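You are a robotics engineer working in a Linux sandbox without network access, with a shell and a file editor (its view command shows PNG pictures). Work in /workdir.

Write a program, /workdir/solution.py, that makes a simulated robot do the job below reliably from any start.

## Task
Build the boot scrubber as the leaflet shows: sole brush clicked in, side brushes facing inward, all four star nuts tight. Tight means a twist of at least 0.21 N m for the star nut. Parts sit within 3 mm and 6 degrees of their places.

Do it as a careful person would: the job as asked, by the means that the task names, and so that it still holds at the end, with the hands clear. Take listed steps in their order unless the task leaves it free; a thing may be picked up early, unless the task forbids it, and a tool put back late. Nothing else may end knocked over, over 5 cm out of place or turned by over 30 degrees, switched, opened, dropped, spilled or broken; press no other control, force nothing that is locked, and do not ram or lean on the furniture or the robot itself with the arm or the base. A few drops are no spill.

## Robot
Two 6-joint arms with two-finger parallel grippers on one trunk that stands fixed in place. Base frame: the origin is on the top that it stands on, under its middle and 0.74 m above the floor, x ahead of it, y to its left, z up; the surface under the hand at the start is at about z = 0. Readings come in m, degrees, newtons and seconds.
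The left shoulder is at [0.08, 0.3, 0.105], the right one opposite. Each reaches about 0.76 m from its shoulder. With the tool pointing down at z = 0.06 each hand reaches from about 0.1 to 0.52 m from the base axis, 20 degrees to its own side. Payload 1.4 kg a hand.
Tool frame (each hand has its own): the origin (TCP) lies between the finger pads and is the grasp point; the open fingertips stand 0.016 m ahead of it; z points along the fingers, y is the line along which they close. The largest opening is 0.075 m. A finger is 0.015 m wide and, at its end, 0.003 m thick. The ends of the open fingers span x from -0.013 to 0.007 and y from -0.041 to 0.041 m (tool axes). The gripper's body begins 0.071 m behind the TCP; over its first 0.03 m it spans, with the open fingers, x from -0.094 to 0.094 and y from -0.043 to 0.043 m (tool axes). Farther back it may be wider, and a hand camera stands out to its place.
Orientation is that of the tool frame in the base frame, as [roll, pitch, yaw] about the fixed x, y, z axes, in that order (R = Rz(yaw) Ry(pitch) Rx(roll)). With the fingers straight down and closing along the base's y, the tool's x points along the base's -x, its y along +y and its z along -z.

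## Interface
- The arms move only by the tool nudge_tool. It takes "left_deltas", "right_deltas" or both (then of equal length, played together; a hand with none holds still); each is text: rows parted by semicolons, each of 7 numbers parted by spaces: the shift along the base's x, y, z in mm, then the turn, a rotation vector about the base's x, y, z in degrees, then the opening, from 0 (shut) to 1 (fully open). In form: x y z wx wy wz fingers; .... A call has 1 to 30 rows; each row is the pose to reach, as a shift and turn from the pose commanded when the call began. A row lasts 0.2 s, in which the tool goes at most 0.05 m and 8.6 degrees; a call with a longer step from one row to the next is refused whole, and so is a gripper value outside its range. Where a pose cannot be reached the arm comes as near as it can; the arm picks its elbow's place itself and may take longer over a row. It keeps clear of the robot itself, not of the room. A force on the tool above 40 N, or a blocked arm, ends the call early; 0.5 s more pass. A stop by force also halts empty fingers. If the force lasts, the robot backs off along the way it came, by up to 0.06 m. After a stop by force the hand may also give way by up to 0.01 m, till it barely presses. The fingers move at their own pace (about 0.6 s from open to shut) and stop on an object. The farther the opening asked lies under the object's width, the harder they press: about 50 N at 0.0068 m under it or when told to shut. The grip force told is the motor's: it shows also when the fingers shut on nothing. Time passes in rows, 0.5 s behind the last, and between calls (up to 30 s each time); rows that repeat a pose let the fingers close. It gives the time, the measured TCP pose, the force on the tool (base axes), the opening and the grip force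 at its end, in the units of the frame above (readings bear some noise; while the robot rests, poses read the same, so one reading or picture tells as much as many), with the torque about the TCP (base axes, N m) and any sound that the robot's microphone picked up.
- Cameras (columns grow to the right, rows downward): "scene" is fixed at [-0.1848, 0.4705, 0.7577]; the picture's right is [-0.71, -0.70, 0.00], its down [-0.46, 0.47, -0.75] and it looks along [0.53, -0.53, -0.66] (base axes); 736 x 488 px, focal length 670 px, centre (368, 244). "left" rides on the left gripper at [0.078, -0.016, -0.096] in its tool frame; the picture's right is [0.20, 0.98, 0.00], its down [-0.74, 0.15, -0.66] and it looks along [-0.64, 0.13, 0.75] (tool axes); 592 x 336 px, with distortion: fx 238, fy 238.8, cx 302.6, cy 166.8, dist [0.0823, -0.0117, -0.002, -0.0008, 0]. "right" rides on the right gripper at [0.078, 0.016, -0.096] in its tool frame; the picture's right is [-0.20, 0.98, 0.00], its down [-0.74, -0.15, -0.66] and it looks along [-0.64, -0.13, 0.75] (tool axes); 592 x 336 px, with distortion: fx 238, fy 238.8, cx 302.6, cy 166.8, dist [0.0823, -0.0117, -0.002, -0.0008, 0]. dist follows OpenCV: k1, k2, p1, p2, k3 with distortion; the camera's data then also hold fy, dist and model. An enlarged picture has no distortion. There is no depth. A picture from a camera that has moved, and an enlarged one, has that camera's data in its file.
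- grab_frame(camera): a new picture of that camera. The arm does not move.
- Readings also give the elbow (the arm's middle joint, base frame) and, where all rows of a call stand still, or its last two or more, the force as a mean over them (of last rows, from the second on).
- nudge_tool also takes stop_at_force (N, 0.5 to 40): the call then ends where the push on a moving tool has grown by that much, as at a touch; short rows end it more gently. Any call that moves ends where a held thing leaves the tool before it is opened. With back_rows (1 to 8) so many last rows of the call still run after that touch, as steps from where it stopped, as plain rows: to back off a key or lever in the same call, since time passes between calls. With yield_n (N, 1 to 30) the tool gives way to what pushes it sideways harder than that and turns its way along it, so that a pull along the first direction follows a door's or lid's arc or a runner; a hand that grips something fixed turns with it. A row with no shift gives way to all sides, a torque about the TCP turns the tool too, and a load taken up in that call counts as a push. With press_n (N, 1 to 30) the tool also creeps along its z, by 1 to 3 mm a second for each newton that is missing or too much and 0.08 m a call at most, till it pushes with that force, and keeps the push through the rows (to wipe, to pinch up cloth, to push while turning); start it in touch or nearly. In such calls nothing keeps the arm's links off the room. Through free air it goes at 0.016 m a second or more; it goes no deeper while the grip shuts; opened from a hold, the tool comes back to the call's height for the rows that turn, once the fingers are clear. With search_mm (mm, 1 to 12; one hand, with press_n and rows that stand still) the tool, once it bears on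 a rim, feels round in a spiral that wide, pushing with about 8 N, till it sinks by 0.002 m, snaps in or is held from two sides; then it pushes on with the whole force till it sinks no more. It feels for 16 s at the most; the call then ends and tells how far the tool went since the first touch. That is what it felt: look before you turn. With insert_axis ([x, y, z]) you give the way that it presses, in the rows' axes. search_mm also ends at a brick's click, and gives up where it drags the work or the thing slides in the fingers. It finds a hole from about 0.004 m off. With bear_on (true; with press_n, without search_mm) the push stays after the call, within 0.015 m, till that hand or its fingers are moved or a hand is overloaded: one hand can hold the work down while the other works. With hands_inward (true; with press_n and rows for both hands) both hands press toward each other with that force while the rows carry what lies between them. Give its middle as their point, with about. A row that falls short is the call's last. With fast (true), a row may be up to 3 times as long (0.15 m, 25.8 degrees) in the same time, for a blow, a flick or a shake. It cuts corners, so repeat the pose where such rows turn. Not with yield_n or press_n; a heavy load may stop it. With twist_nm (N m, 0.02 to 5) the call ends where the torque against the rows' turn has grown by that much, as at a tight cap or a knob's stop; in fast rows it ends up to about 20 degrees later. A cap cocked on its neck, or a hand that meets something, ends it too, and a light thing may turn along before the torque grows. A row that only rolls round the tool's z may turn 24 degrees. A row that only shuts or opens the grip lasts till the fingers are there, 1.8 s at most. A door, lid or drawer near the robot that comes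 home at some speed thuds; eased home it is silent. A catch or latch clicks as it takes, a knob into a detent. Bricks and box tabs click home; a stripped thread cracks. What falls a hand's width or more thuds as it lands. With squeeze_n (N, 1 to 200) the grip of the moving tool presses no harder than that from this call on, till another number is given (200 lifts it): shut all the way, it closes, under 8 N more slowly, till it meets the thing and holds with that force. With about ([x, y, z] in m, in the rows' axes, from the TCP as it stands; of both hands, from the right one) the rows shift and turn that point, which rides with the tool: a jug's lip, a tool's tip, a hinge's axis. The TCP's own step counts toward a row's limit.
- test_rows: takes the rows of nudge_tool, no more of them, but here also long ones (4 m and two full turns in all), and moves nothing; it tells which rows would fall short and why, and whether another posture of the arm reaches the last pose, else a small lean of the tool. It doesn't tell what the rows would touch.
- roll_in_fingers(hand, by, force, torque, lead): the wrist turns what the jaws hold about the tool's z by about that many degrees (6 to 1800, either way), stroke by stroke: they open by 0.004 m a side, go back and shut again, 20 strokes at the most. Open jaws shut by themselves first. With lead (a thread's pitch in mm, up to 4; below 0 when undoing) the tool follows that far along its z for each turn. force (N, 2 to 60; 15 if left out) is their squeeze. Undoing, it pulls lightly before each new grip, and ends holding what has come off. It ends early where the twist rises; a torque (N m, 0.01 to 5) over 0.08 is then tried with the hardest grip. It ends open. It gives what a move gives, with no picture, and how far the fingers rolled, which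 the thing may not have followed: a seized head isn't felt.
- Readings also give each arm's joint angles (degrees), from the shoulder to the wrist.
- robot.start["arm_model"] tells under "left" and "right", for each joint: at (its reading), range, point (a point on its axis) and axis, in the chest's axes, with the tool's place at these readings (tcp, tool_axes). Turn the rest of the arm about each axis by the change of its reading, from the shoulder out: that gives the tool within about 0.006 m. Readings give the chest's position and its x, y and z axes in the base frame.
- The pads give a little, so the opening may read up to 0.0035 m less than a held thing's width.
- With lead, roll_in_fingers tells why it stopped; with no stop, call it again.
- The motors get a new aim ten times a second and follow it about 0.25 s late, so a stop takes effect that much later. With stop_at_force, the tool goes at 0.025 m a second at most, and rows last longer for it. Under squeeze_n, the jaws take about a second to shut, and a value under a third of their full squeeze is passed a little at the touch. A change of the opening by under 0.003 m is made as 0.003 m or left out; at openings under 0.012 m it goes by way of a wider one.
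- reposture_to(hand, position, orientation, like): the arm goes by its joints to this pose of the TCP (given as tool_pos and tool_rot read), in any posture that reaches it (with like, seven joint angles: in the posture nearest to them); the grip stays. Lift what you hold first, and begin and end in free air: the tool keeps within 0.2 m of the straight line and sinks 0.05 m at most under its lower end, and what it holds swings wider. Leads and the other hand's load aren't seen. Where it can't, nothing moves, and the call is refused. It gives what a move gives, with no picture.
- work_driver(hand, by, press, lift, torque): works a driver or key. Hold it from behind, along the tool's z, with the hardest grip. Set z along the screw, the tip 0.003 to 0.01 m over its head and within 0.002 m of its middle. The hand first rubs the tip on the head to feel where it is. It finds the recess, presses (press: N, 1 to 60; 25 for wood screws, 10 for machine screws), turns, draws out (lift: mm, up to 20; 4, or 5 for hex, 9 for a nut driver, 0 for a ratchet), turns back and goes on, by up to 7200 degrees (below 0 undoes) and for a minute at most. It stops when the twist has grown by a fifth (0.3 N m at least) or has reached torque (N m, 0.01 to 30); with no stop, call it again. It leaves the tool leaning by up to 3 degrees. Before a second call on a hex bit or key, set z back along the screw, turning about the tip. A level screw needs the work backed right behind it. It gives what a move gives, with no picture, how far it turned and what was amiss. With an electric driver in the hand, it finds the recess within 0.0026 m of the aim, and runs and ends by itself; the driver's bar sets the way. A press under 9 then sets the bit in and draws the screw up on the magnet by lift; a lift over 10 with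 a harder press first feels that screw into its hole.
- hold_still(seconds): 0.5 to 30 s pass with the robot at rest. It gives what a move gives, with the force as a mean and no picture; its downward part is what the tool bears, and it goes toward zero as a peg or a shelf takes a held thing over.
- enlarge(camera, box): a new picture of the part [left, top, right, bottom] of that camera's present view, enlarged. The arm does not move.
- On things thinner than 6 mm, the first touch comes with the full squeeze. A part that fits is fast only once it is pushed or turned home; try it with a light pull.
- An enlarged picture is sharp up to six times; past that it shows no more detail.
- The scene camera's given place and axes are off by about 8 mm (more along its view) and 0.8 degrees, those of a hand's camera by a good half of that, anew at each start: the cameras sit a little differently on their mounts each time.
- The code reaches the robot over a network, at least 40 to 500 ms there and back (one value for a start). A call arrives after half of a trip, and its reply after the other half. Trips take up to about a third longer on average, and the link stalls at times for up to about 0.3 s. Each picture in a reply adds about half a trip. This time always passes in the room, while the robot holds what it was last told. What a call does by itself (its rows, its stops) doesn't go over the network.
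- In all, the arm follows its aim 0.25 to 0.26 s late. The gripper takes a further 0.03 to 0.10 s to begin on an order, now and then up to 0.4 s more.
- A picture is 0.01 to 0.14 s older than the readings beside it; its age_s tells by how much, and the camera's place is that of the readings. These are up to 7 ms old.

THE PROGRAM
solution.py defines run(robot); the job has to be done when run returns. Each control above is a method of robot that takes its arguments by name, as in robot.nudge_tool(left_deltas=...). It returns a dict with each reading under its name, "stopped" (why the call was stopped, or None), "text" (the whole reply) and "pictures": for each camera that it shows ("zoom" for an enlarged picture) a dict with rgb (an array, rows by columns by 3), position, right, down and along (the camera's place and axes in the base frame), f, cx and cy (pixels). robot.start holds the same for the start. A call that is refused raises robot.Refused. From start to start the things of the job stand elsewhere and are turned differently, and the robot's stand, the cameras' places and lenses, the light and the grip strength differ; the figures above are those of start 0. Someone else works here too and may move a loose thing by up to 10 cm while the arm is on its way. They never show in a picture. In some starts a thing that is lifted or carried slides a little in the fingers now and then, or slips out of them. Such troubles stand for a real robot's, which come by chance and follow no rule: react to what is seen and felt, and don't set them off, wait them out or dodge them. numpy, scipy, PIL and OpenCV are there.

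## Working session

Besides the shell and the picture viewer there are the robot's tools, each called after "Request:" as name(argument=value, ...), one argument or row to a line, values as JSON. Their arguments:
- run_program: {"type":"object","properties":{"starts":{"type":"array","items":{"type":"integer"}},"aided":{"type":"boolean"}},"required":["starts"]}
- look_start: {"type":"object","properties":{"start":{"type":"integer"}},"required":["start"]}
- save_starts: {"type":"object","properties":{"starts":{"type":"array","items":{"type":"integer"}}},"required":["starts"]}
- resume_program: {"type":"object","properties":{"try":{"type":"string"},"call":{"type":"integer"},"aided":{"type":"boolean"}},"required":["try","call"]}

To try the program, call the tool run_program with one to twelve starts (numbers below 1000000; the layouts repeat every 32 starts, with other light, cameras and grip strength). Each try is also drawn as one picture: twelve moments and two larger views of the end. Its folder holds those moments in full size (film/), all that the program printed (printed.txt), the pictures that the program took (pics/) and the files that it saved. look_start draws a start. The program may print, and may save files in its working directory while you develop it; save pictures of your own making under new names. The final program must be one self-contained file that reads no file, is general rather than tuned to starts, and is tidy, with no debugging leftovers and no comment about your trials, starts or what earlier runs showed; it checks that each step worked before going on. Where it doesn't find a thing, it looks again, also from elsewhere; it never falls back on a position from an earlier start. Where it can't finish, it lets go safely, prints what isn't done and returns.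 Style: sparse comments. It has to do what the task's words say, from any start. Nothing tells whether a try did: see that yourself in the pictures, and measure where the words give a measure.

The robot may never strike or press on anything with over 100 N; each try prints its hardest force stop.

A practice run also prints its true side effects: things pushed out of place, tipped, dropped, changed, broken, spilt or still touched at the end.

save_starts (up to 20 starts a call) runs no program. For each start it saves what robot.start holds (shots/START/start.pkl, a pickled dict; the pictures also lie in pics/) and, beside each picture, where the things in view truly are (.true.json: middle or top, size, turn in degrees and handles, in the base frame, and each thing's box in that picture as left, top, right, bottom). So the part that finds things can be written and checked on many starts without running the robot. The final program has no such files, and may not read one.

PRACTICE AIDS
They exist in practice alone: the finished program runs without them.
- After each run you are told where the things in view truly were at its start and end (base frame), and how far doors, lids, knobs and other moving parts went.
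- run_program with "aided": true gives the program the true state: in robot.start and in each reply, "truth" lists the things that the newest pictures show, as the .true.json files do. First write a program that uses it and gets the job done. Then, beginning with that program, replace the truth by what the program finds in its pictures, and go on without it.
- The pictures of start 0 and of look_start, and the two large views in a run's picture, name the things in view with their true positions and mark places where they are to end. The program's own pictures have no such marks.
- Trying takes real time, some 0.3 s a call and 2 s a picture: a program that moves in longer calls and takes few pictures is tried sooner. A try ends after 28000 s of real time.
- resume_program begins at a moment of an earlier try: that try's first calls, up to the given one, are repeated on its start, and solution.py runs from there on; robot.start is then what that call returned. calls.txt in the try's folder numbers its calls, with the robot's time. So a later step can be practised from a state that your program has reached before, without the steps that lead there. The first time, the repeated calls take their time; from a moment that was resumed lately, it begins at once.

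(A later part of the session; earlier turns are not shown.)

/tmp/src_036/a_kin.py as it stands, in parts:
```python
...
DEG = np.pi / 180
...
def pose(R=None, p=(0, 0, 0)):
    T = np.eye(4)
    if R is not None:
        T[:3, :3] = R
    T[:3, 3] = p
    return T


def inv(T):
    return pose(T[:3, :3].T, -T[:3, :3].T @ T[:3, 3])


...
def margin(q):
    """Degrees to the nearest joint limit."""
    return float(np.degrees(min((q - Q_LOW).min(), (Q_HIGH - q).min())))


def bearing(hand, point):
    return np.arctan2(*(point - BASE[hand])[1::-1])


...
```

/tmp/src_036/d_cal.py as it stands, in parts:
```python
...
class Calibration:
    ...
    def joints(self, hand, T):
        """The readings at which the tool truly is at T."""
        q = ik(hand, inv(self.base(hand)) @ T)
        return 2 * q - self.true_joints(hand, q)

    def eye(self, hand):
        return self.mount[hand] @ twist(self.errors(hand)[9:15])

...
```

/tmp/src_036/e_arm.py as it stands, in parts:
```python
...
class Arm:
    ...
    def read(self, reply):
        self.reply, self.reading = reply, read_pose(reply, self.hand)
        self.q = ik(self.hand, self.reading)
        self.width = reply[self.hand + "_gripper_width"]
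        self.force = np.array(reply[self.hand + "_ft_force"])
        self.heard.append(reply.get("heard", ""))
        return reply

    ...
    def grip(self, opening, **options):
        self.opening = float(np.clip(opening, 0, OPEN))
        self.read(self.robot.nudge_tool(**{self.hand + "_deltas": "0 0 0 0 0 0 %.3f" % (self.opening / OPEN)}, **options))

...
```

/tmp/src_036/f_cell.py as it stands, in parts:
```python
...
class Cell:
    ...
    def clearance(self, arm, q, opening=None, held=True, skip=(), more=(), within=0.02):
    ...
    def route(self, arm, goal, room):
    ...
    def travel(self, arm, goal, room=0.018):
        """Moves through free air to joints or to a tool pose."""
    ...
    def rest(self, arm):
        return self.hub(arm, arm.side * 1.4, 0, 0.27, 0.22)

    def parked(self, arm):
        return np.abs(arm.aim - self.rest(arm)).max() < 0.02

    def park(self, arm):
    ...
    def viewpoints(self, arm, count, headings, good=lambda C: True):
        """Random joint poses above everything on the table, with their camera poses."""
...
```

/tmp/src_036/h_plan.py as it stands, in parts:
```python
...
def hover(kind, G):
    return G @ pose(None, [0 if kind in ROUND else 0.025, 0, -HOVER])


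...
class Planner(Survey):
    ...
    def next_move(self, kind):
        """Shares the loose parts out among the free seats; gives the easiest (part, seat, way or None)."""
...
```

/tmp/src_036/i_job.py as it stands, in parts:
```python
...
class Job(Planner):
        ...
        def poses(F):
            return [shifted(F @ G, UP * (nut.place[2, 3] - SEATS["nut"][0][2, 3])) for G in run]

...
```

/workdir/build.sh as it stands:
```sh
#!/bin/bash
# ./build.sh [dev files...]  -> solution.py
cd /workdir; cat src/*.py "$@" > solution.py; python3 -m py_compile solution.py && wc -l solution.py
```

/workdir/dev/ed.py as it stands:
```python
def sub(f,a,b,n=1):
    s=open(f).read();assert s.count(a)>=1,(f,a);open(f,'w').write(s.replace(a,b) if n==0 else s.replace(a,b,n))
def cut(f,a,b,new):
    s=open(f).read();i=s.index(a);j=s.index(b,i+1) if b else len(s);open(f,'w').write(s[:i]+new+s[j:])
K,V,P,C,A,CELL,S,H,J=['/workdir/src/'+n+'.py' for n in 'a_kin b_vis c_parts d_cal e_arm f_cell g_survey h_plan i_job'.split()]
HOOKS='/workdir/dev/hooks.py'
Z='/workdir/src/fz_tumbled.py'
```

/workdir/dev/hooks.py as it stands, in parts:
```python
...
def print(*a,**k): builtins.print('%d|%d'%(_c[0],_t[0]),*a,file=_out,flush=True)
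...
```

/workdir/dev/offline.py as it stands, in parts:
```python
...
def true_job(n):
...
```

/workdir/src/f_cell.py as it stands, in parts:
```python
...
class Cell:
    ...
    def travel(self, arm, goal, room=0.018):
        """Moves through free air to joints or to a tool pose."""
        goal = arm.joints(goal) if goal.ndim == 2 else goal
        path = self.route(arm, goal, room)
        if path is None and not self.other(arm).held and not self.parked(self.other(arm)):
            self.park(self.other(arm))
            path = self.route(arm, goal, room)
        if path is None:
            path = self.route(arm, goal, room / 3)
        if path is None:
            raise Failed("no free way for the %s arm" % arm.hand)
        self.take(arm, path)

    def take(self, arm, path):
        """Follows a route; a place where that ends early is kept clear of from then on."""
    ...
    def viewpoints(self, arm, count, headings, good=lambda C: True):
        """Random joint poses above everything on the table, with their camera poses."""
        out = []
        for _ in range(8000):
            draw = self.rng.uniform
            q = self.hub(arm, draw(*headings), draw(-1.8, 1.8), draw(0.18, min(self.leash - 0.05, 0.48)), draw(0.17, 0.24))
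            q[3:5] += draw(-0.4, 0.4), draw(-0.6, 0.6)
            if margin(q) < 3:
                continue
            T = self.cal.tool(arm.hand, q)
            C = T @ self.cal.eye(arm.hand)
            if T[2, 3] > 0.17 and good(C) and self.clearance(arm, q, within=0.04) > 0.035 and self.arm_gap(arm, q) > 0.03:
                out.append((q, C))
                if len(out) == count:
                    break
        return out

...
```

View /workdir/dev/v/m227.png

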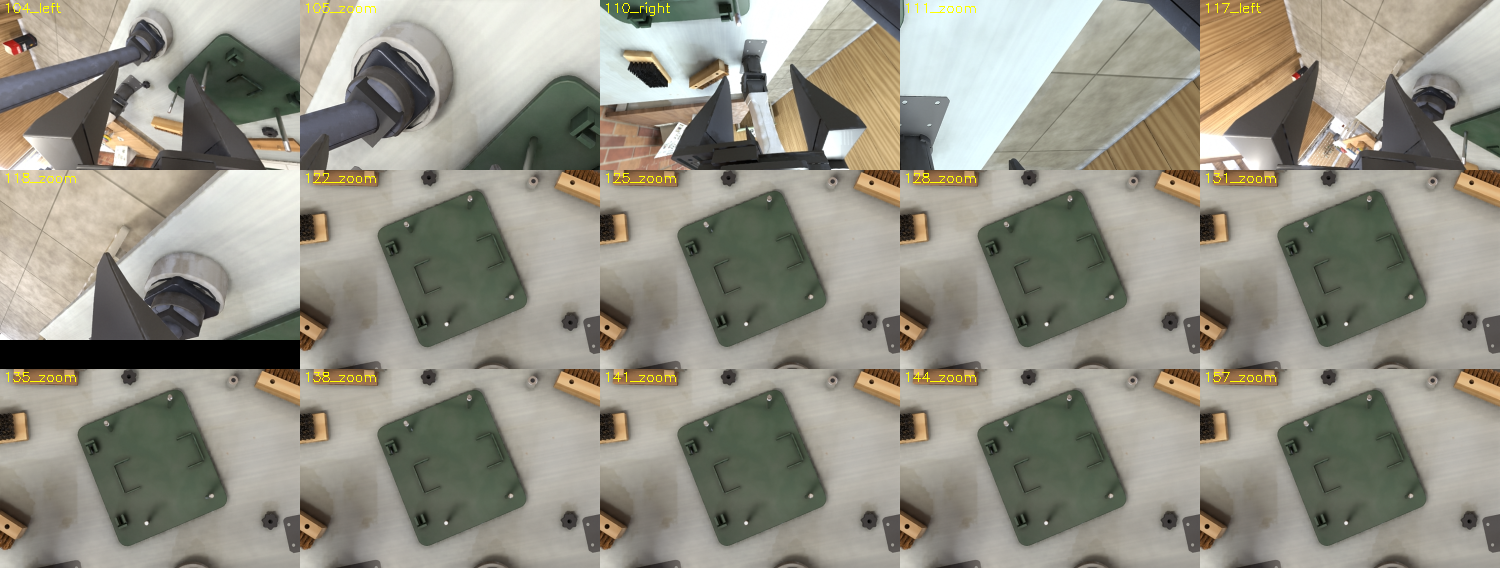

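```bash
cd /workdir && cat src/i_job.py
```

```text
# ---------------------------------------------------------------- the job

ORDER = ("sole brush", "scraper bar", "sleeve", "side brush", "nut")
PITCH = 0.00125
TORQUE = 0.3


class Gone(Failed):
    """A thing has to be looked for anew."""

    def __init__(self, thing, why="isn't where it was"):
        super().__init__("the %s %s" % (thing.kind, why))
        self.thing = thing


def spin_of(T):
    """How far a pose is turned about its z."""
    return pose(rz(yaw_of(T)))


def spins(kind):
    """Starting turns for fitting a part."""
    return np.outer((0, 0.3, -0.3) if kind == "nut" else (0,), np.eye(6)[5])


class Job(Planner):
    def sight_thing(self, view, thing, sizes):
        """Fits a part in a view, near the pose that it is thought to have."""
        args = [view], thing.shape, thing.T, spread_about(thing.T, thing.shape.middle, sizes)
        return max((best_fit(spins(thing.kind), *args, NARROWING[k:], self.in_the_way([thing])) for k in (1, 3)), key=lambda fit: fit.support)

    def sight_loose(self, view, thing, spread):
        """Corrects a loose part's pose from a view."""
        flat = np.abs(thing.T[2, :3]).max() > 0.9999
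        tilt = (0.04 if flat else 0.08) if thing.kind in ROUND else (0.005 if flat else 0.04)
        fit = self.sight_thing(view, thing, [spread, spread, 0.0015 if flat else spread / 2, tilt, tilt, 0.3 if thing.kind == "nut" else 0.05])
        if fit.support < (0.25 if len(thing.shape.cores) else 0.4):
            raise Gone(thing)
        thing.T = levelled(thing.kind, fit.T)

    def sight_held(self, arm):
        """Finds how the part sits in the fingers. Earlier pictures count too, unless it has slid between the pads."""
        thing, A = arm.held, adjoint(inv(arm.grasped))
        small = thing.kind in ROUND
        view = self.look(arm.hand, around(apply(arm.tool() @ arm.in_hand, thing.shape.middle), 0.035) if small else None)
        view.T, view.hides = inv(view.tool) @ view.T, [(shape, inv(view.tool) @ T) for shape, T in view.hides]
        spread = A @ np.diag([0.005, 0.0005, 0.006, 0.005, 0.08 if small else 0.04, 0.005]) ** 2 @ A.T
        spread += np.diag([0.0006, 0.0006, 0, 0, 0, 0.4]) ** 2 * (thing.kind == "nut")
        args = thing.shape, arm.grasped, spread, [0.003, 0.002, 0.001, 0.001]
        best = best_fit(spins(thing.kind) + untwist(inv(arm.grasped) @ arm.in_hand), [view], *args)
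        slides = [A @ [x, 0, z, 0, turn, 0] for x in (-0.005, 0, 0.005) for z in (-0.005, 0, 0.005, 0.01, 0.015) for turn in (-0.08, 0, 0.08)]
        slid = best_fit(np.array(slides) + best.x * np.eye(6)[5] * small, [view], *args)
        best = slid if slid.support > best.support + 0.03 else best
        arm.shots = [v for v in arm.shots if apart(v.tool, view.tool)[0] > 0.02][-2:] + [view]
        fit = best_fit([untwist(inv(arm.grasped) @ arm.in_hand), best.x], arm.shots, *args)
        if Fit([view], thing.shape, fit.T, [1e-5] * 6, [0.001]).support < best.support - 0.07:
            fit, arm.shots = best, [view]
        arm.in_hand = fit.T
        return fit

    def close_on(self, thing, way):
        """Grips a part; gives False if it lies so differently that the way has to be planned again."""
        arm, grip, was = way.arm, way.turn @ way.grip, thing.T
        self.acting = arm, thing.T @ grip @ way.skew
        self.travel(arm, hover(thing.kind, self.acting[1]))
        arm.grip(way.opening)
        view = self.look(arm.hand)
        for near in self.standing([thing]):
            if near.kind in COUNT and near.seat is None and near.shape.gap(near.T, np.r_[thing.middle(), 0.07][None]) < 0.02:
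                fit = self.sight_thing(view, near, [0.004, 0.004, 0.001, 0.005, 0.005, 0.02])
                near.T = levelled(near.kind, fit.T) if fit.support > 0.5 and near.kind != "board" else near.T
        for rough in (0.008, 0.003):
            if thing.kind in ROUND or rough < 0.008:
                view = self.look(arm.hand, around(thing.middle(), 0.04) if thing.kind in ROUND else None)
            self.sight_loose(view, thing, rough)
            grip = inv(spin_of(inv(was) @ thing.T)) @ way.turn @ way.grip if thing.kind in ROUND else grip
            cost, opening = self.rate_pick(arm, thing, grip, way.skew)
            G = thing.T @ grip @ way.skew
            if cost == np.inf or apart(G, self.acting[1])[0] > 0.012:
                return False
            if rough == 0.008 or apart(backed(G, 0.045), arm.aimed())[0] > 0.0025:
                if opening != arm.opening:
                    arm.grip(opening)
                arm.settle(backed(G, 0.045))
        arm.glide(shifted(G, -UP * 0.005 * by_edges(thing.kind, grip)))
        if apart(arm.tool(), G)[0] > 0.01:
            raise Gone(thing)
        arm.trim(G)
        arm.grip(0)
        if not max(width_in(thing.kind, grip) - 0.006, 0.001) < arm.width < width_in(thing.kind, grip) + 0.005:
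            raise Gone(thing)
        arm.held, arm.in_hand = thing, inv(arm.tool()) @ G @ inv(grip)
        arm.in_hand[1, 3] = inv(grip)[1, 3]
        arm.grasped, arm.shots, arm.span = arm.in_hand.copy(), [], arm.width
        return True

    def fetch(self, kind):
        if not self.loose(kind):
            self.survey_again()
            if self.free_seats(kind) and not self.loose(kind):
                raise Failed("no %s was to be found" % kind)
            return
        thing, seat, way = self.next_move(kind)
        way = way or self.roundabout(thing, seat)
        thing.goal, thing.place = seat, None
        if way is None:
            raise Gone(thing, "can't be gripped where it lies")
        self.park(self.other(way.arm))
        if not self.close_on(thing, way):
            raise Failed("the %s lies otherwise than it seemed" % kind)
        way.arm.glide(lifted(way.arm.aimed(), way.skew))
        higher = shifted(way.arm.aimed(), UP * 0.025)
        if kind == "scraper bar" and margin(self.cal.joints(way.arm.hand, higher)) > 1:
            way.arm.glide(higher)
        self.sight_held(way.arm)

    def hand_over(self, giver):
        """Passes a long part to the other hand, which takes it the right way up."""
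        thing = giver.held
        q, way = self.plan_handover(giver, thing, inv(giver.in_hand), thing.goal) if thing.kind in LONG else (None, None)
        if way is None:
            return False
        self.park(way.arm)
        self.acting = giver, self.cal.tool(giver.hand, q)
        self.travel(giver, q)
        self.sight_held(giver)
        thing.T = giver.tool() @ giver.in_hand
        if not (self.close_on(thing, way) or self.close_on(thing, way)):
            raise Gone(thing)
        self.let_go(giver, thing.T, 0.024, 0.07)
        self.park(giver)
        self.sight_held(way.arm)
        return True

    def let_go(self, arm, T, wider=0.014, back=0.035):
        thing = arm.held
        arm.grip(arm.span + wider)
        thing.T, arm.held = T, None
        arm.glide(backed(arm.aimed(), back), 0.008)

    def put_down(self, arm, T):
        self.travel(arm, shifted(T, UP * 0.028) @ inv(arm.in_hand))
        self.sight_held(arm)
        arm.settle(shifted(T, UP * 0.02) @ inv(arm.in_hand), 0.003)
        arm.glide(shifted(T, -UP * 0.002) @ inv(arm.in_hand), 0.003)
        self.let_go(arm, T)

    def set_aside(self, arm, seat=None):
        """Puts the held part on the table; with a seat, so that it can be brought there afterwards."""
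        station = self.plan_detour(arm.held, seat, [Way(0, arm, np.eye(4), inv(arm.in_hand))])[1]
        if station is not None:
            self.put_down(arm, station)
        return station is not None

    def frame_seen(self, arm, doubt=False):
        """The frame's pose as a hand's camera has it now; where that shows too little, as it was known."""
        seen = self.sight_frame(self.look(arm.hand), 0.42)
        if seen is None and doubt and not self.frame_stays():
            raise Gone(self.frame)
        return self.frame.T if seen is None else seen

    def preview(self, arm, G):
        """Looks at the frame from near the tool pose G, where the held part hides least of it."""
        lens, shape, options = self.lens[arm.hand], self.outline(self.frame)[0], []
        points = apply(self.frame.T, shape.P[::7])
        for x, y in scatter(0.075, 0.025):
            q = self.raised(arm, self.cal.joints(arm.hand, shifted(G, [x, y, 0])), max(0.2 - G[2, 3], 0.02))
            if margin(q) > 1 and self.clearance(arm, q) > 0.012:
                T = self.cal.tool(arm.hand, q)
                lens.T, lens.hides = T @ self.cal.eye(arm.hand), arm.shapes(q, arm.width)[:3] + [(arm.held.shape, T @ arm.in_hand)]
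                options.append((sightliness(lens, points, [(shape, self.frame.T)]).mean() / (0.1 + np.hypot(x, y)), q))
        if options:
            self.travel(arm, best_of(options)[1])
            self.sight_held(arm)
            self.frame_seen(arm, doubt=True)

    def line_up(self, arm, place):
        """Brings the held part to rest just above its way in; gives the tool's pose with the part in its seat."""
        thing, F = arm.held, self.frame.T
        rise = UP * (ENTRY[thing.kind] + ABOVE)
        for _ in range(4):
            arm.settle(shifted(F @ place, rise) @ inv(arm.in_hand))
            F = self.frame_seen(arm)
            self.sight_held(arm)
            held = self.cal.tool(arm.hand, arm.sighted()) @ arm.in_hand
            if thing.kind in ROUND:
                place = place @ spin_of(inv(F @ place) @ held)
            d, a = apart(shifted(F @ place, rise), held)
            if d < 0.0012 and a < (1.5 if thing.kind in ROUND else 0.5) * DEG:
                break
        return F @ place @ inv(arm.in_hand), place

    def short_of(self, arm, G):
        return arm.tool()[2, 3] - G[2, 3]

    def thread(self, arm, G, entry, lift):
        """Lowers the held part into its seat, feeling round where it catches."""
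        for height in (entry - 0.01, (entry - 0.01 + lift) / 2, lift):
            low = shifted(G, UP * height)
            arm.glide(low, 0.002 if height == entry - 0.01 else 0.004)
            for size in (0.001, 0.004), (0.004, 0.008):
                if self.short_of(arm, low) > 0.0045:
                    arm.wiggle(low, *size)
            if self.short_of(arm, G) < entry - 0.02 and arm.held.kind == "sleeve" and self.short_of(arm, low) > 0.0045:
                return arm.resync()
            if self.short_of(arm, low) > 0.0045:
                raise Failed("the %s doesn't go in" % arm.held.kind)
            if height <= lift:
                return
        arm.push(low, 5)
        arm.push(low, 0)

    def snapped(self):
        sounds = " ".join(self.heard)
        return sounds.rfind("snap") > sounds.rfind("pop")

    def press(self, arm, G, forces):
        for force in forces:
            if not self.snapped():
                arm.push(G, force)
        arm.push(G, 0)

    def click_in(self, arm, G):
        arm.glide(shifted(G, -UP * 0.004), 0.002)
        if self.short_of(arm, G) > 0.002:
            arm.wiggle(shifted(G, -UP * 0.006), 0.001, 0.004)
        self.press(arm, G, (10, 14, 18, 21))

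    def press_home(self, thing):
        """Presses on the sole brush with shut fingers; if it doesn't click, it counts as loose again."""
        top = thing.T @ mm(0, 0, 46)
        options = [(self.rate(arm, [G, shifted(G, UP * 0.025)], 0, [thing]) + cost, arm, G) for arm in self.arms.values()
                   for grip, cost in grips(0, range(0, 41, 10), 0, 0, pad=14.5) for G in (top @ S @ grip for S in turns(12))]
        cost, arm, G = best_of(options, min)
        if cost == np.inf:
            raise Failed("the sole brush can't be pressed home")
        self.park(self.other(arm))
        self.travel(arm, shifted(G, UP * 0.025))
        arm.grip(0)
        arm.settle(shifted(G, UP * 0.02), 0.003)
        arm.glide(G)
        self.press(arm, G, (8, 14, 19, 24, 28, 32))
        arm.glide(shifted(G, UP * 0.025))
        arm.grip(OPEN)
        if not self.snapped():
            thing.seat, thing.checked = None, False
            raise Failed("the sole brush doesn't click in")

    def misfit(self, view, thing, F):
        """How far a part is seen to be from its place on the frame at F."""
        thing.T = F @ thing.place
        fit = self.sight_thing(view, thing, [0.002, 0.002, 0.006, 0.02, 0.02, 0.3 if thing.kind == "nut" else 0.02])
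        return np.linalg.norm(apply(fit.T, thing.shape.middle) - thing.middle()) if fit.support > 0.35 else np.inf

    def check_seated(self, arm, thing, within):
        view = self.look(arm.hand)
        F = self.sight_frame(view, 0.42)
        if self.misfit(view, thing, self.frame.T if F is None else F) > within:
            self.recheck(thing)
        thing.checked = True

    def recheck(self, thing):
        views = self.close_looks(thing.middle(), 0.04 if thing.kind in ROUND else 0.11, [thing])
        if not np.median([self.misfit(view, thing, self.frame.T) for view in views]) < 0.005:
            raise Gone(thing)
        thing.checked = True

    def deliver(self, arm):
        """Brings the held part to its seat, or else to the table or the other hand for a better grip."""
        thing, grip = arm.held, inv(arm.in_hand)
        cost, place, lift = self.best_place(arm, thing, grip, thing.goal)
        if cost > 12 and self.set_aside(arm, thing.goal) or cost == np.inf and (self.hand_over(arm) or self.set_aside(arm)):
            return
        if cost == np.inf:
            raise Failed("the %s can't be brought to its place" % thing.kind)
        entry, G = ENTRY[thing.kind], self.frame.T @ place @ grip
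        self.acting, thing.place = (arm, G), shifted(place, UP * lift * (thing.kind == "nut"))
        self.preview(arm, shifted(G, UP * (entry + ABOVE)))
        self.travel(arm, shifted(self.frame.T @ place @ inv(arm.in_hand), UP * (entry + ABOVE)))
        G, place = self.line_up(arm, place)
        if self.rate_seat(arm, thing, inv(arm.in_hand), place, lift) == np.inf and apart(grip, inv(arm.in_hand))[0] > 0.003:
            raise Failed("the %s has slid in the fingers" % thing.kind)
        if thing.kind == "sole brush":
            self.click_in(arm, G)
        else:
            self.thread(arm, G, entry, lift)
        thing.seat, thing.place = thing.goal, shifted(place, UP * lift * (thing.kind == "nut"))
        self.let_go(arm, self.frame.T @ thing.place)
        self.cal.loosen(0.0005)
        self.check_seated(arm, thing, 0.003)

    def tighten(self, nut):
        """Screws a nut down stroke by stroke, till it resists at the height of its seat."""
        arm, run = self.plan_strokes(nut.seat)
        if arm is None:
            raise Failed("no hand can turn the nut")
        self.park(self.other(arm))
        self.acting = arm, self.frame.T @ run[0]

        def poses(F):
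            return [shifted(F @ G, UP * (nut.place[2, 3] - SEATS["nut"][0][2, 3])) for G in run]

        self.travel(arm, backed(poses(self.frame.T)[0], 0.045))
        arm.grip(0.046)
        F = self.frame_seen(arm, doubt=True)
        arm.settle(backed(poses(F)[0], 0.03))
        arm.glide(poses(F)[0])
        stalls = 0
        while nut.turned < 12 and stalls < 2:
            arm.grip(0)
            if not 0.024 < arm.width < 0.034:
                raise Gone(nut)
            turned, stalled = arm.screw(poses(F), TORQUE)
            stalls = stalls + 1 if stalled and (not stalls or turned < 30 * DEG) else int(stalled)
            nut.turned += turned / (2 * np.pi)
            nut.place[2, 3] = max(nut.place[2, 3] - PITCH * turned / (2 * np.pi), SEATS["nut"][0][2, 3] + 0.0005)
            arm.grip(0.046)
            arm.resync() if stalled else None
            arm.unwind(poses(F))
        arm.glide(backed(arm.aimed(), 0.035), 0.008)
        if stalls < 2:
            raise Gone(nut)
        nut.place[2, 3] = SEATS["nut"][0][2, 3]
        self.check_seated(arm, nut, 0.003)
        nut.tight = True

    def pending(self):
        """The next step in the leaflet's order, or None."""
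        for arm in self.arms.values():
            if arm.held:
                return partial(self.deliver, arm)
        for kind in ORDER:
            for thing in [t for t in self.all_of(kind) if t.seat is not None]:
                if not thing.checked:
                    return partial(self.recheck, thing)
                if kind == "sole brush" and not self.snapped():
                    return partial(self.press_home, thing)
                if kind == "nut" and not thing.tight:
                    return partial(self.tighten, thing)
            if self.free_seats(kind):
                return partial(self.fetch, kind)

    def back_off(self, arm):
        """Gets a hand clear of whatever it touches; gives a part that has slipped."""
        arm.grip(arm.opening)
        lost = arm.held if arm.slipped() else None
        if lost:
            lost.T, arm.span, arm.held = arm.tool() @ arm.in_hand, arm.width, lost if arm.width > 0.001 else None
        if arm.held:
            kind = arm.held.kind
            clear = (SEATS[kind][0][2, 3] + ENTRY[kind] + ABOVE) * footprint(self.frame, arm.tool()[:3, 3], 0.02)
            self.get_clear(arm, [shifted(arm.aimed(), UP * max(clear - (arm.tool() @ arm.in_hand)[2, 3], 0.01))])
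        else:
            arm.grip(max(arm.opening, arm.width + 0.014))
            if min(self.clearance(arm, arm.q), self.arm_gap(arm, arm.q)) < 0.015:
                self.get_clear(arm, [backed(arm.aimed(), 0.04), shifted(arm.aimed(), UP * 0.03)])
        return lost

    def recover(self, why):
        """Takes stock after a step that went wrong."""
        gone, busy = {getattr(why, "thing", None)}, [arm for arm in self.arms.values() if arm.held]
        if self.acting:
            (arm, G), self.acting = self.acting, None
            self.mishaps.append((arm.hand, G))
            busy = [arm] + [other for other in busy if other is not arm]
        gone |= {self.back_off(arm) for arm in busy}
        if self.frame in gone or not self.frame_stays():
            for arm in self.arms.values():
                self.park(arm)
            self.follow_frame()
        for thing in gone - {None, self.frame}:
            self.search_for(thing)

    def search_for(self, thing):
        """Gives up what is known of a part's pose and finds it anew. One that fell right over its seat may be in it."""
        for arm in self.arms.values():
            if arm.held is thing and not self.set_aside(arm):
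                return
        if thing.seat is None and thing.place is not None and np.linalg.norm((self.frame.T @ thing.place - thing.T)[:2, 3]) < 0.03:
            thing.seat = thing.goal
            return self.place_frame()
        self.things.remove(thing)
        self.last_seen[thing.kind] = thing.middle()
        self.survey_again(thing.middle())

    def build(self):
        self.survey()
        trouble, setbacks = None, defaultdict(int)
        for _ in range(160):
            step = partial(self.recover, trouble) if trouble else self.pending()
            if step is None:
                return
            try:
                step()
                trouble = None
            except Exception as why:
                trouble, stage = why, tuple(self.undone())
                setbacks[stage] += 1
                if setbacks[stage] > 12:
                    raise

    def leave(self):
        """Puts down whatever is held and draws the hands back."""
        for arm in self.arms.values():
            with suppress(Failed):
                self.back_off(arm)
                if arm.held:
                    self.set_aside(arm)
            self.park(arm)

    def undone(self):
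        out = ["%d %s not in place" % (len(self.free_seats(kind)), kind) for kind in ORDER if self.free_seats(kind)]
        out += [] if self.snapped() else ["the sole brush isn't clicked in"]
        loose = 4 - sum(nut.tight for nut in self.all_of("nut"))
        return out + ["%d nut not tight" % loose] * bool(loose)


def run(robot):
    job = Job(robot)
    try:
        job.build()
    except Exception as why:
        print("Stopped:", why)
    job.leave()
    print("Not done: " + "; ".join(job.undone()) if job.undone() else "The boot scrubber is built.")
```

```bash
cd /workdir && cat dev/offline.py | head -50; sed -n 1,200p src/a_kin.py | grep -n "def ik" -A32; grep -n "LIMITS\|RANGE" src/a_kin.py | head; ls shots | wc -l; ls runs | grep -E "start(163|195|131|3)$"
```

```text
exec(open('/workdir/dev/lib.py').read())
def true_job(n):
    class R: start=start_of(n);Refused=KeyError
    job=Job(R);job.leash=1;job.n=n
    for t in truth_of(n):
        k=NAMES.get(t['name'],t['name']);T=pose(rz(t['yaw']*DEG),[*t['centre'][:2],t['foot_top_z'][0]])
        if t['tilt']>5: T=resting(k,rz(t['yaw']*DEG)@ry(t['tilt']*DEG),T[:3,3])
        if k=='frame': job.cal.loosen(0,T);job.place_frame()
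        elif k=='leaflet': job.things+=[Thing(k,T@mm(0,-96.5,0)),Thing('wall',T@mm(0,100,0))]
        elif k in SHAPES: job.things.append(Thing(k,T))
    for arm in job.arms.values(): arm.aim=arm.q=job.rest(arm)
    return job
def lean(G): return np.arccos(-G[2,2].clip(-1,1))/DEG*(1 if G[2,0]<0 else -1)
if __name__=='__main__' and sys.argv[0].endswith('offline.py'):
  for n in map(int,sys.argv[1:]):
    job=true_job(n);s='';t0=time.process_time()
    for kind in ORDER:
        s+=' |'+kind[:2]
        while job.loose(kind):
            thing,seat,way=job.next_move(kind);odd='~'*int(thing.T[2,2]<.95)
            if way is None:
                ways=job.ways_to_pick(thing);t=time.process_time();way,st=job.plan_detour(thing,seat,ways)
                if way is None: s+=' %sNONE(%d ways,%.2f,%.2f)'%(odd,len(ways),*thing.middle()[:2]);thing.seat=seat;thing.place=SEATS[kind][seat];job.place_frame();continue
                s+=' %sDET%s%.0fs>'%(odd,way.arm.hand[0],time.process_time()-t);thing.T=st;c,way=job.direct_ways(thing,[seat],{})[seat]
                if way is None: s+='LOST';thing.seat=seat;thing.place=SEATS[kind][seat];job.place_frame();continue
            c,place,lift=job.best_place(way.arm,thing,way.grip,seat)
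            s+=' %s%s%.0f'%(odd,way.arm.hand[0],c+way.cost)+('(sk%.0f)'%(np.linalg.norm(rotvec(way.skew[:3,:3]))/DEG))*(not np.allclose(way.skew,np.eye(4)));thing.seat=seat;thing.place=place;job.place_frame()
    s+=' | '+' '.join('%s%d'%(a.hand[0],len(r)*7.5) if a else 'NONE' for a,r in (job.plan_strokes(k) for k in range(4)))
    print(n,'%.0fs'%(time.process_time()-t0),s,flush=True)
134:def ik(hand, T):
135-    """Joint angles for a tool pose, limits unchecked; beyond its length the arm is straight."""
136-    R6 = T[:3, :3] @ FLANGE.T
137-    w = T[:3, 3] - R6 @ [0.1663, 0, -0.044] - BASE[hand]
138-    q1 = np.arctan2(w[1], w[0])
139-    A = rz(-q1) @ R6
140-    q5 = np.arcsin(np.clip(A[1, 0], -1, 1))
141-    pitch = np.arctan2(-A[2, 0], A[0, 0])
142-    q6 = np.arctan2(-A[1, 2], A[1, 1])
143-    r = np.hypot(w[0], w[1]) - 0.02 - 0.074 * np.cos(pitch)
144-    z = w[2] + 0.074 * np.sin(pitch)
145-    d = min(max(np.hypot(r, z), 0.05), 0.264 + FORE - 1e-6)
146-    q2 = np.arctan2(r, z) - np.arccos((0.264 ** 2 + d * d - FORE ** 2) / (2 * 0.264 * d))
147-    q3 = np.pi + FORE_TILT - np.arccos((0.264 ** 2 + FORE ** 2 - d * d) / (2 * 0.264 * FORE))
148-    return np.array([q1, q2, q3, wrap(pitch - q2 - q3 + np.pi / 2), q5, q6])
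149-
150-
151-def margin(q):
152-    """Degrees to the nearest joint limit."""
153-    return float(np.degrees(min((q - Q_LOW).min(), (Q_HIGH - q).min())))
154-
155-
156-def bearing(hand, point):
157-    return np.arctan2(*(point - BASE[hand])[1::-1])
158-
159-
160-def read_pose(reply, hand):
161-    R = Rotation.from_euler("xyz", reply[hand + "_tool_rot"], degrees=True).as_matrix()
162-    return pose(R, reply[hand + "_tool_pos"])
163-
164-
165-def tool_down(heading, lean=0.0):
166-    """Fingers down, the camera behind them as seen along heading, the tips leaning toward heading."""
32
008_start3
009_start3
010_start3
021_start3
022_start3
031_start163
032_start163
033_start131
034_start195
```

Request:
save_starts(
  starts=[227],
)

```text
shots/227: start.pkl, pics/000_scene.true.json, pics/000_right.true.json, pics/000_left.true.json
```

```bash
cd /workdir && grep -n "Q_LOW\b.*=\|Q_HIGH\b.*=\|^BASE\|^FIXTURES\|^GUARDED" -A2 src/*.py | head -30; cat > dev/r227.py <<'E'
import sys; sys.argv=['x']
exec(open('/workdir/dev/offline.py').read())
import json
job=true_job(227); arm=job.arms['left']
d=json.load(open('/workdir/runs/036_start227/pics/117_left.json'))
C=pose(np.array([d['right'],d['down'],d['along']]).T,d['position'])
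q=job.cal.joints('left',C@inv(job.cal.eye('left')))
print('q',np.round(q/DEG),'margin',margin(q),'clear',job.clearance(arm,q,within=.05))
arm.aim=arm.q=q
thing,seat,way=job.next_move('sole brush')
G=hover('sole brush',thing.T@way.turn@way.grip@way.skew); goal=way.arm.joints(G); print(way.arm.hand,np.round(goal/DEG))
for room in (.018,.006):
    for name,g in (('hover',goal),('rest',job.rest(arm))):
        p=job.route(arm,g,room); print(room,name,None if p is None else [np.round(x/DEG).tolist() for x in p])
E
python3 dev/r227.py
```

```text
src/a_kin.py:106:BASE = {"left": np.array([0.06, 0.3, 0.105]), "right": np.array([0.06, -0.3, 0.105])}
src/a_kin.py:107:Q_LOW = np.radians([-148, -88, 22, -88, -88, -118])
src/a_kin.py:108:Q_HIGH = np.radians([148, 118, 175, 88, 88, 118])
src/a_kin.py-109-FLANGE = np.array([[0, 0, 1.0], [0, 1, 0], [-1, 0, 0]])
src/a_kin.py-110-FORE = np.hypot(0.245, 0.06)
--
src/c_parts.py:138:FIXTURES = fixtures()
src/c_parts.py:139:GUARDED = {"left": fixtures(20, -1), "right": fixtures(20, 1)}
src/c_parts.py-140-LIMB = Shape().prism(ring(45, 6), -45, 310, METAL, 0, 0, 0).done()
src/c_parts.py-141-FINGERS = {side: finger_shape(side) for side in (-1, 1)}
q [-137.  -24.  102.   65.   -3.  -56.] margin 10.662405529012721 clear 0.042365897825416374
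left [ -1.  10. 105.  65.  10. -87.]
0.018 hover None
0.018 rest None
0.006 hover None
0.006 rest [[-136.0, -25.0, 89.0, 79.0, -4.0, -54.0], [80.0, -10.0, 93.0, 72.0, -0.0, 0.0]]
```

```bash
cd /workdir && python3 - <<'E'
exec(open('/workdir/dev/ed.py').read())
sub(CELL,'''            path = self.route(arm, goal, room / 3)
        if path is None:
            raise''','''            path = self.route(arm, goal, room / 3)
        if path is None and not self.parked(arm):
            self.park(arm)
            path = self.route(arm, goal, room) or self.route(arm, goal, room / 3)
        if path is None:
            raise''')
sub(CELL,'''        """Random joint poses above everything on the table, with their camera poses."""
        out = []
''','''        """Random joint poses above everything on the table and in front of the pole, with their camera poses."""
        out, headings = [], np.clip(headings, -1.8, 1.8)
''')
E
./build.sh && python3 dev/unused.py && cat >> dev/r227.py <<'E'
moves=[]
def sweep(path): moves.append([np.round(x/DEG).tolist() for x in path]); arm.aim=arm.q=path[-1]
arm.sweep=sweep
job.travel(arm,goal); print('travel:',moves)
for h,a in job.arms.items():
    a.aim=a.q=job.rest(a)
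for h,a in job.arms.items():
    for pt in ([0.03,0.04,0],[0.094,-0.173,0],[0.0,0.5,0],[0.0,-0.5,0]):
        b=bearing(h,np.array(pt)); V=job.viewpoints(a,40,(b-.8,b+.8)); qs=np.array([q for q,_ in V])
        back=0
        for q in qs[:12]:
            a.aim=q; back+=job.route(a,job.rest(a),.018) is not None
        a.aim=job.rest(a)
        print(h,pt,len(V),np.round(np.array([qs[:,0].min(),qs[:,0].max()])/DEG),'way back',back,'/12')
E
python3 dev/r227.py
```

```text
2659 solution.py
156 7
q [-137.  -24.  102.   65.   -3.  -56.] margin 10.662405529012721 clear 0.042365897825416374
left [ -1.  10. 105.  65.  10. -87.]
0.018 hover None
0.018 rest None
0.006 hover None
0.006 rest [[-136.0, -25.0, 89.0, 79.0, -4.0, -54.0], [80.0, -10.0, 93.0, 72.0, -0.0, 0.0]]
travel: [[[-136.0, -25.0, 89.0, 79.0, -4.0, -54.0], [80.0, -10.0, 93.0, 72.0, -0.0, 0.0]], [[-1.0, 10.0, 105.0, 65.0, 10.0, -87.0]]]
left [0.03, 0.04, 0] 40 [-87. -52.] way back 12 /12
left [0.094, -0.173, 0] 40 [-93. -42.] way back 12 /12
left [0.0, 0.5, 0] 40 [ 64. 103.] way back 12 /12
left [0.0, -0.5, 0] 40 [-90. -49.] way back 12 /12
right [0.03, 0.04, 0] 40 [51. 87.] way back 12 /12
right [0.094, -0.173, 0] 40 [30. 91.] way back 12 /12
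right [0.0, 0.5, 0] 40 [49. 89.] way back 12 /12
right [0.0, -0.5, 0] 40 [-101.  -62.] way back 12 /12
```

```bash
cd /workdir && rm -rf /tmp/src_037 && cp -r src /tmp/src_037 && cp solution.py /tmp/solution_037.py && md5sum solution.py
```

```text
cb8d2fee870f463e56195a2ea765cc27  solution.py
```

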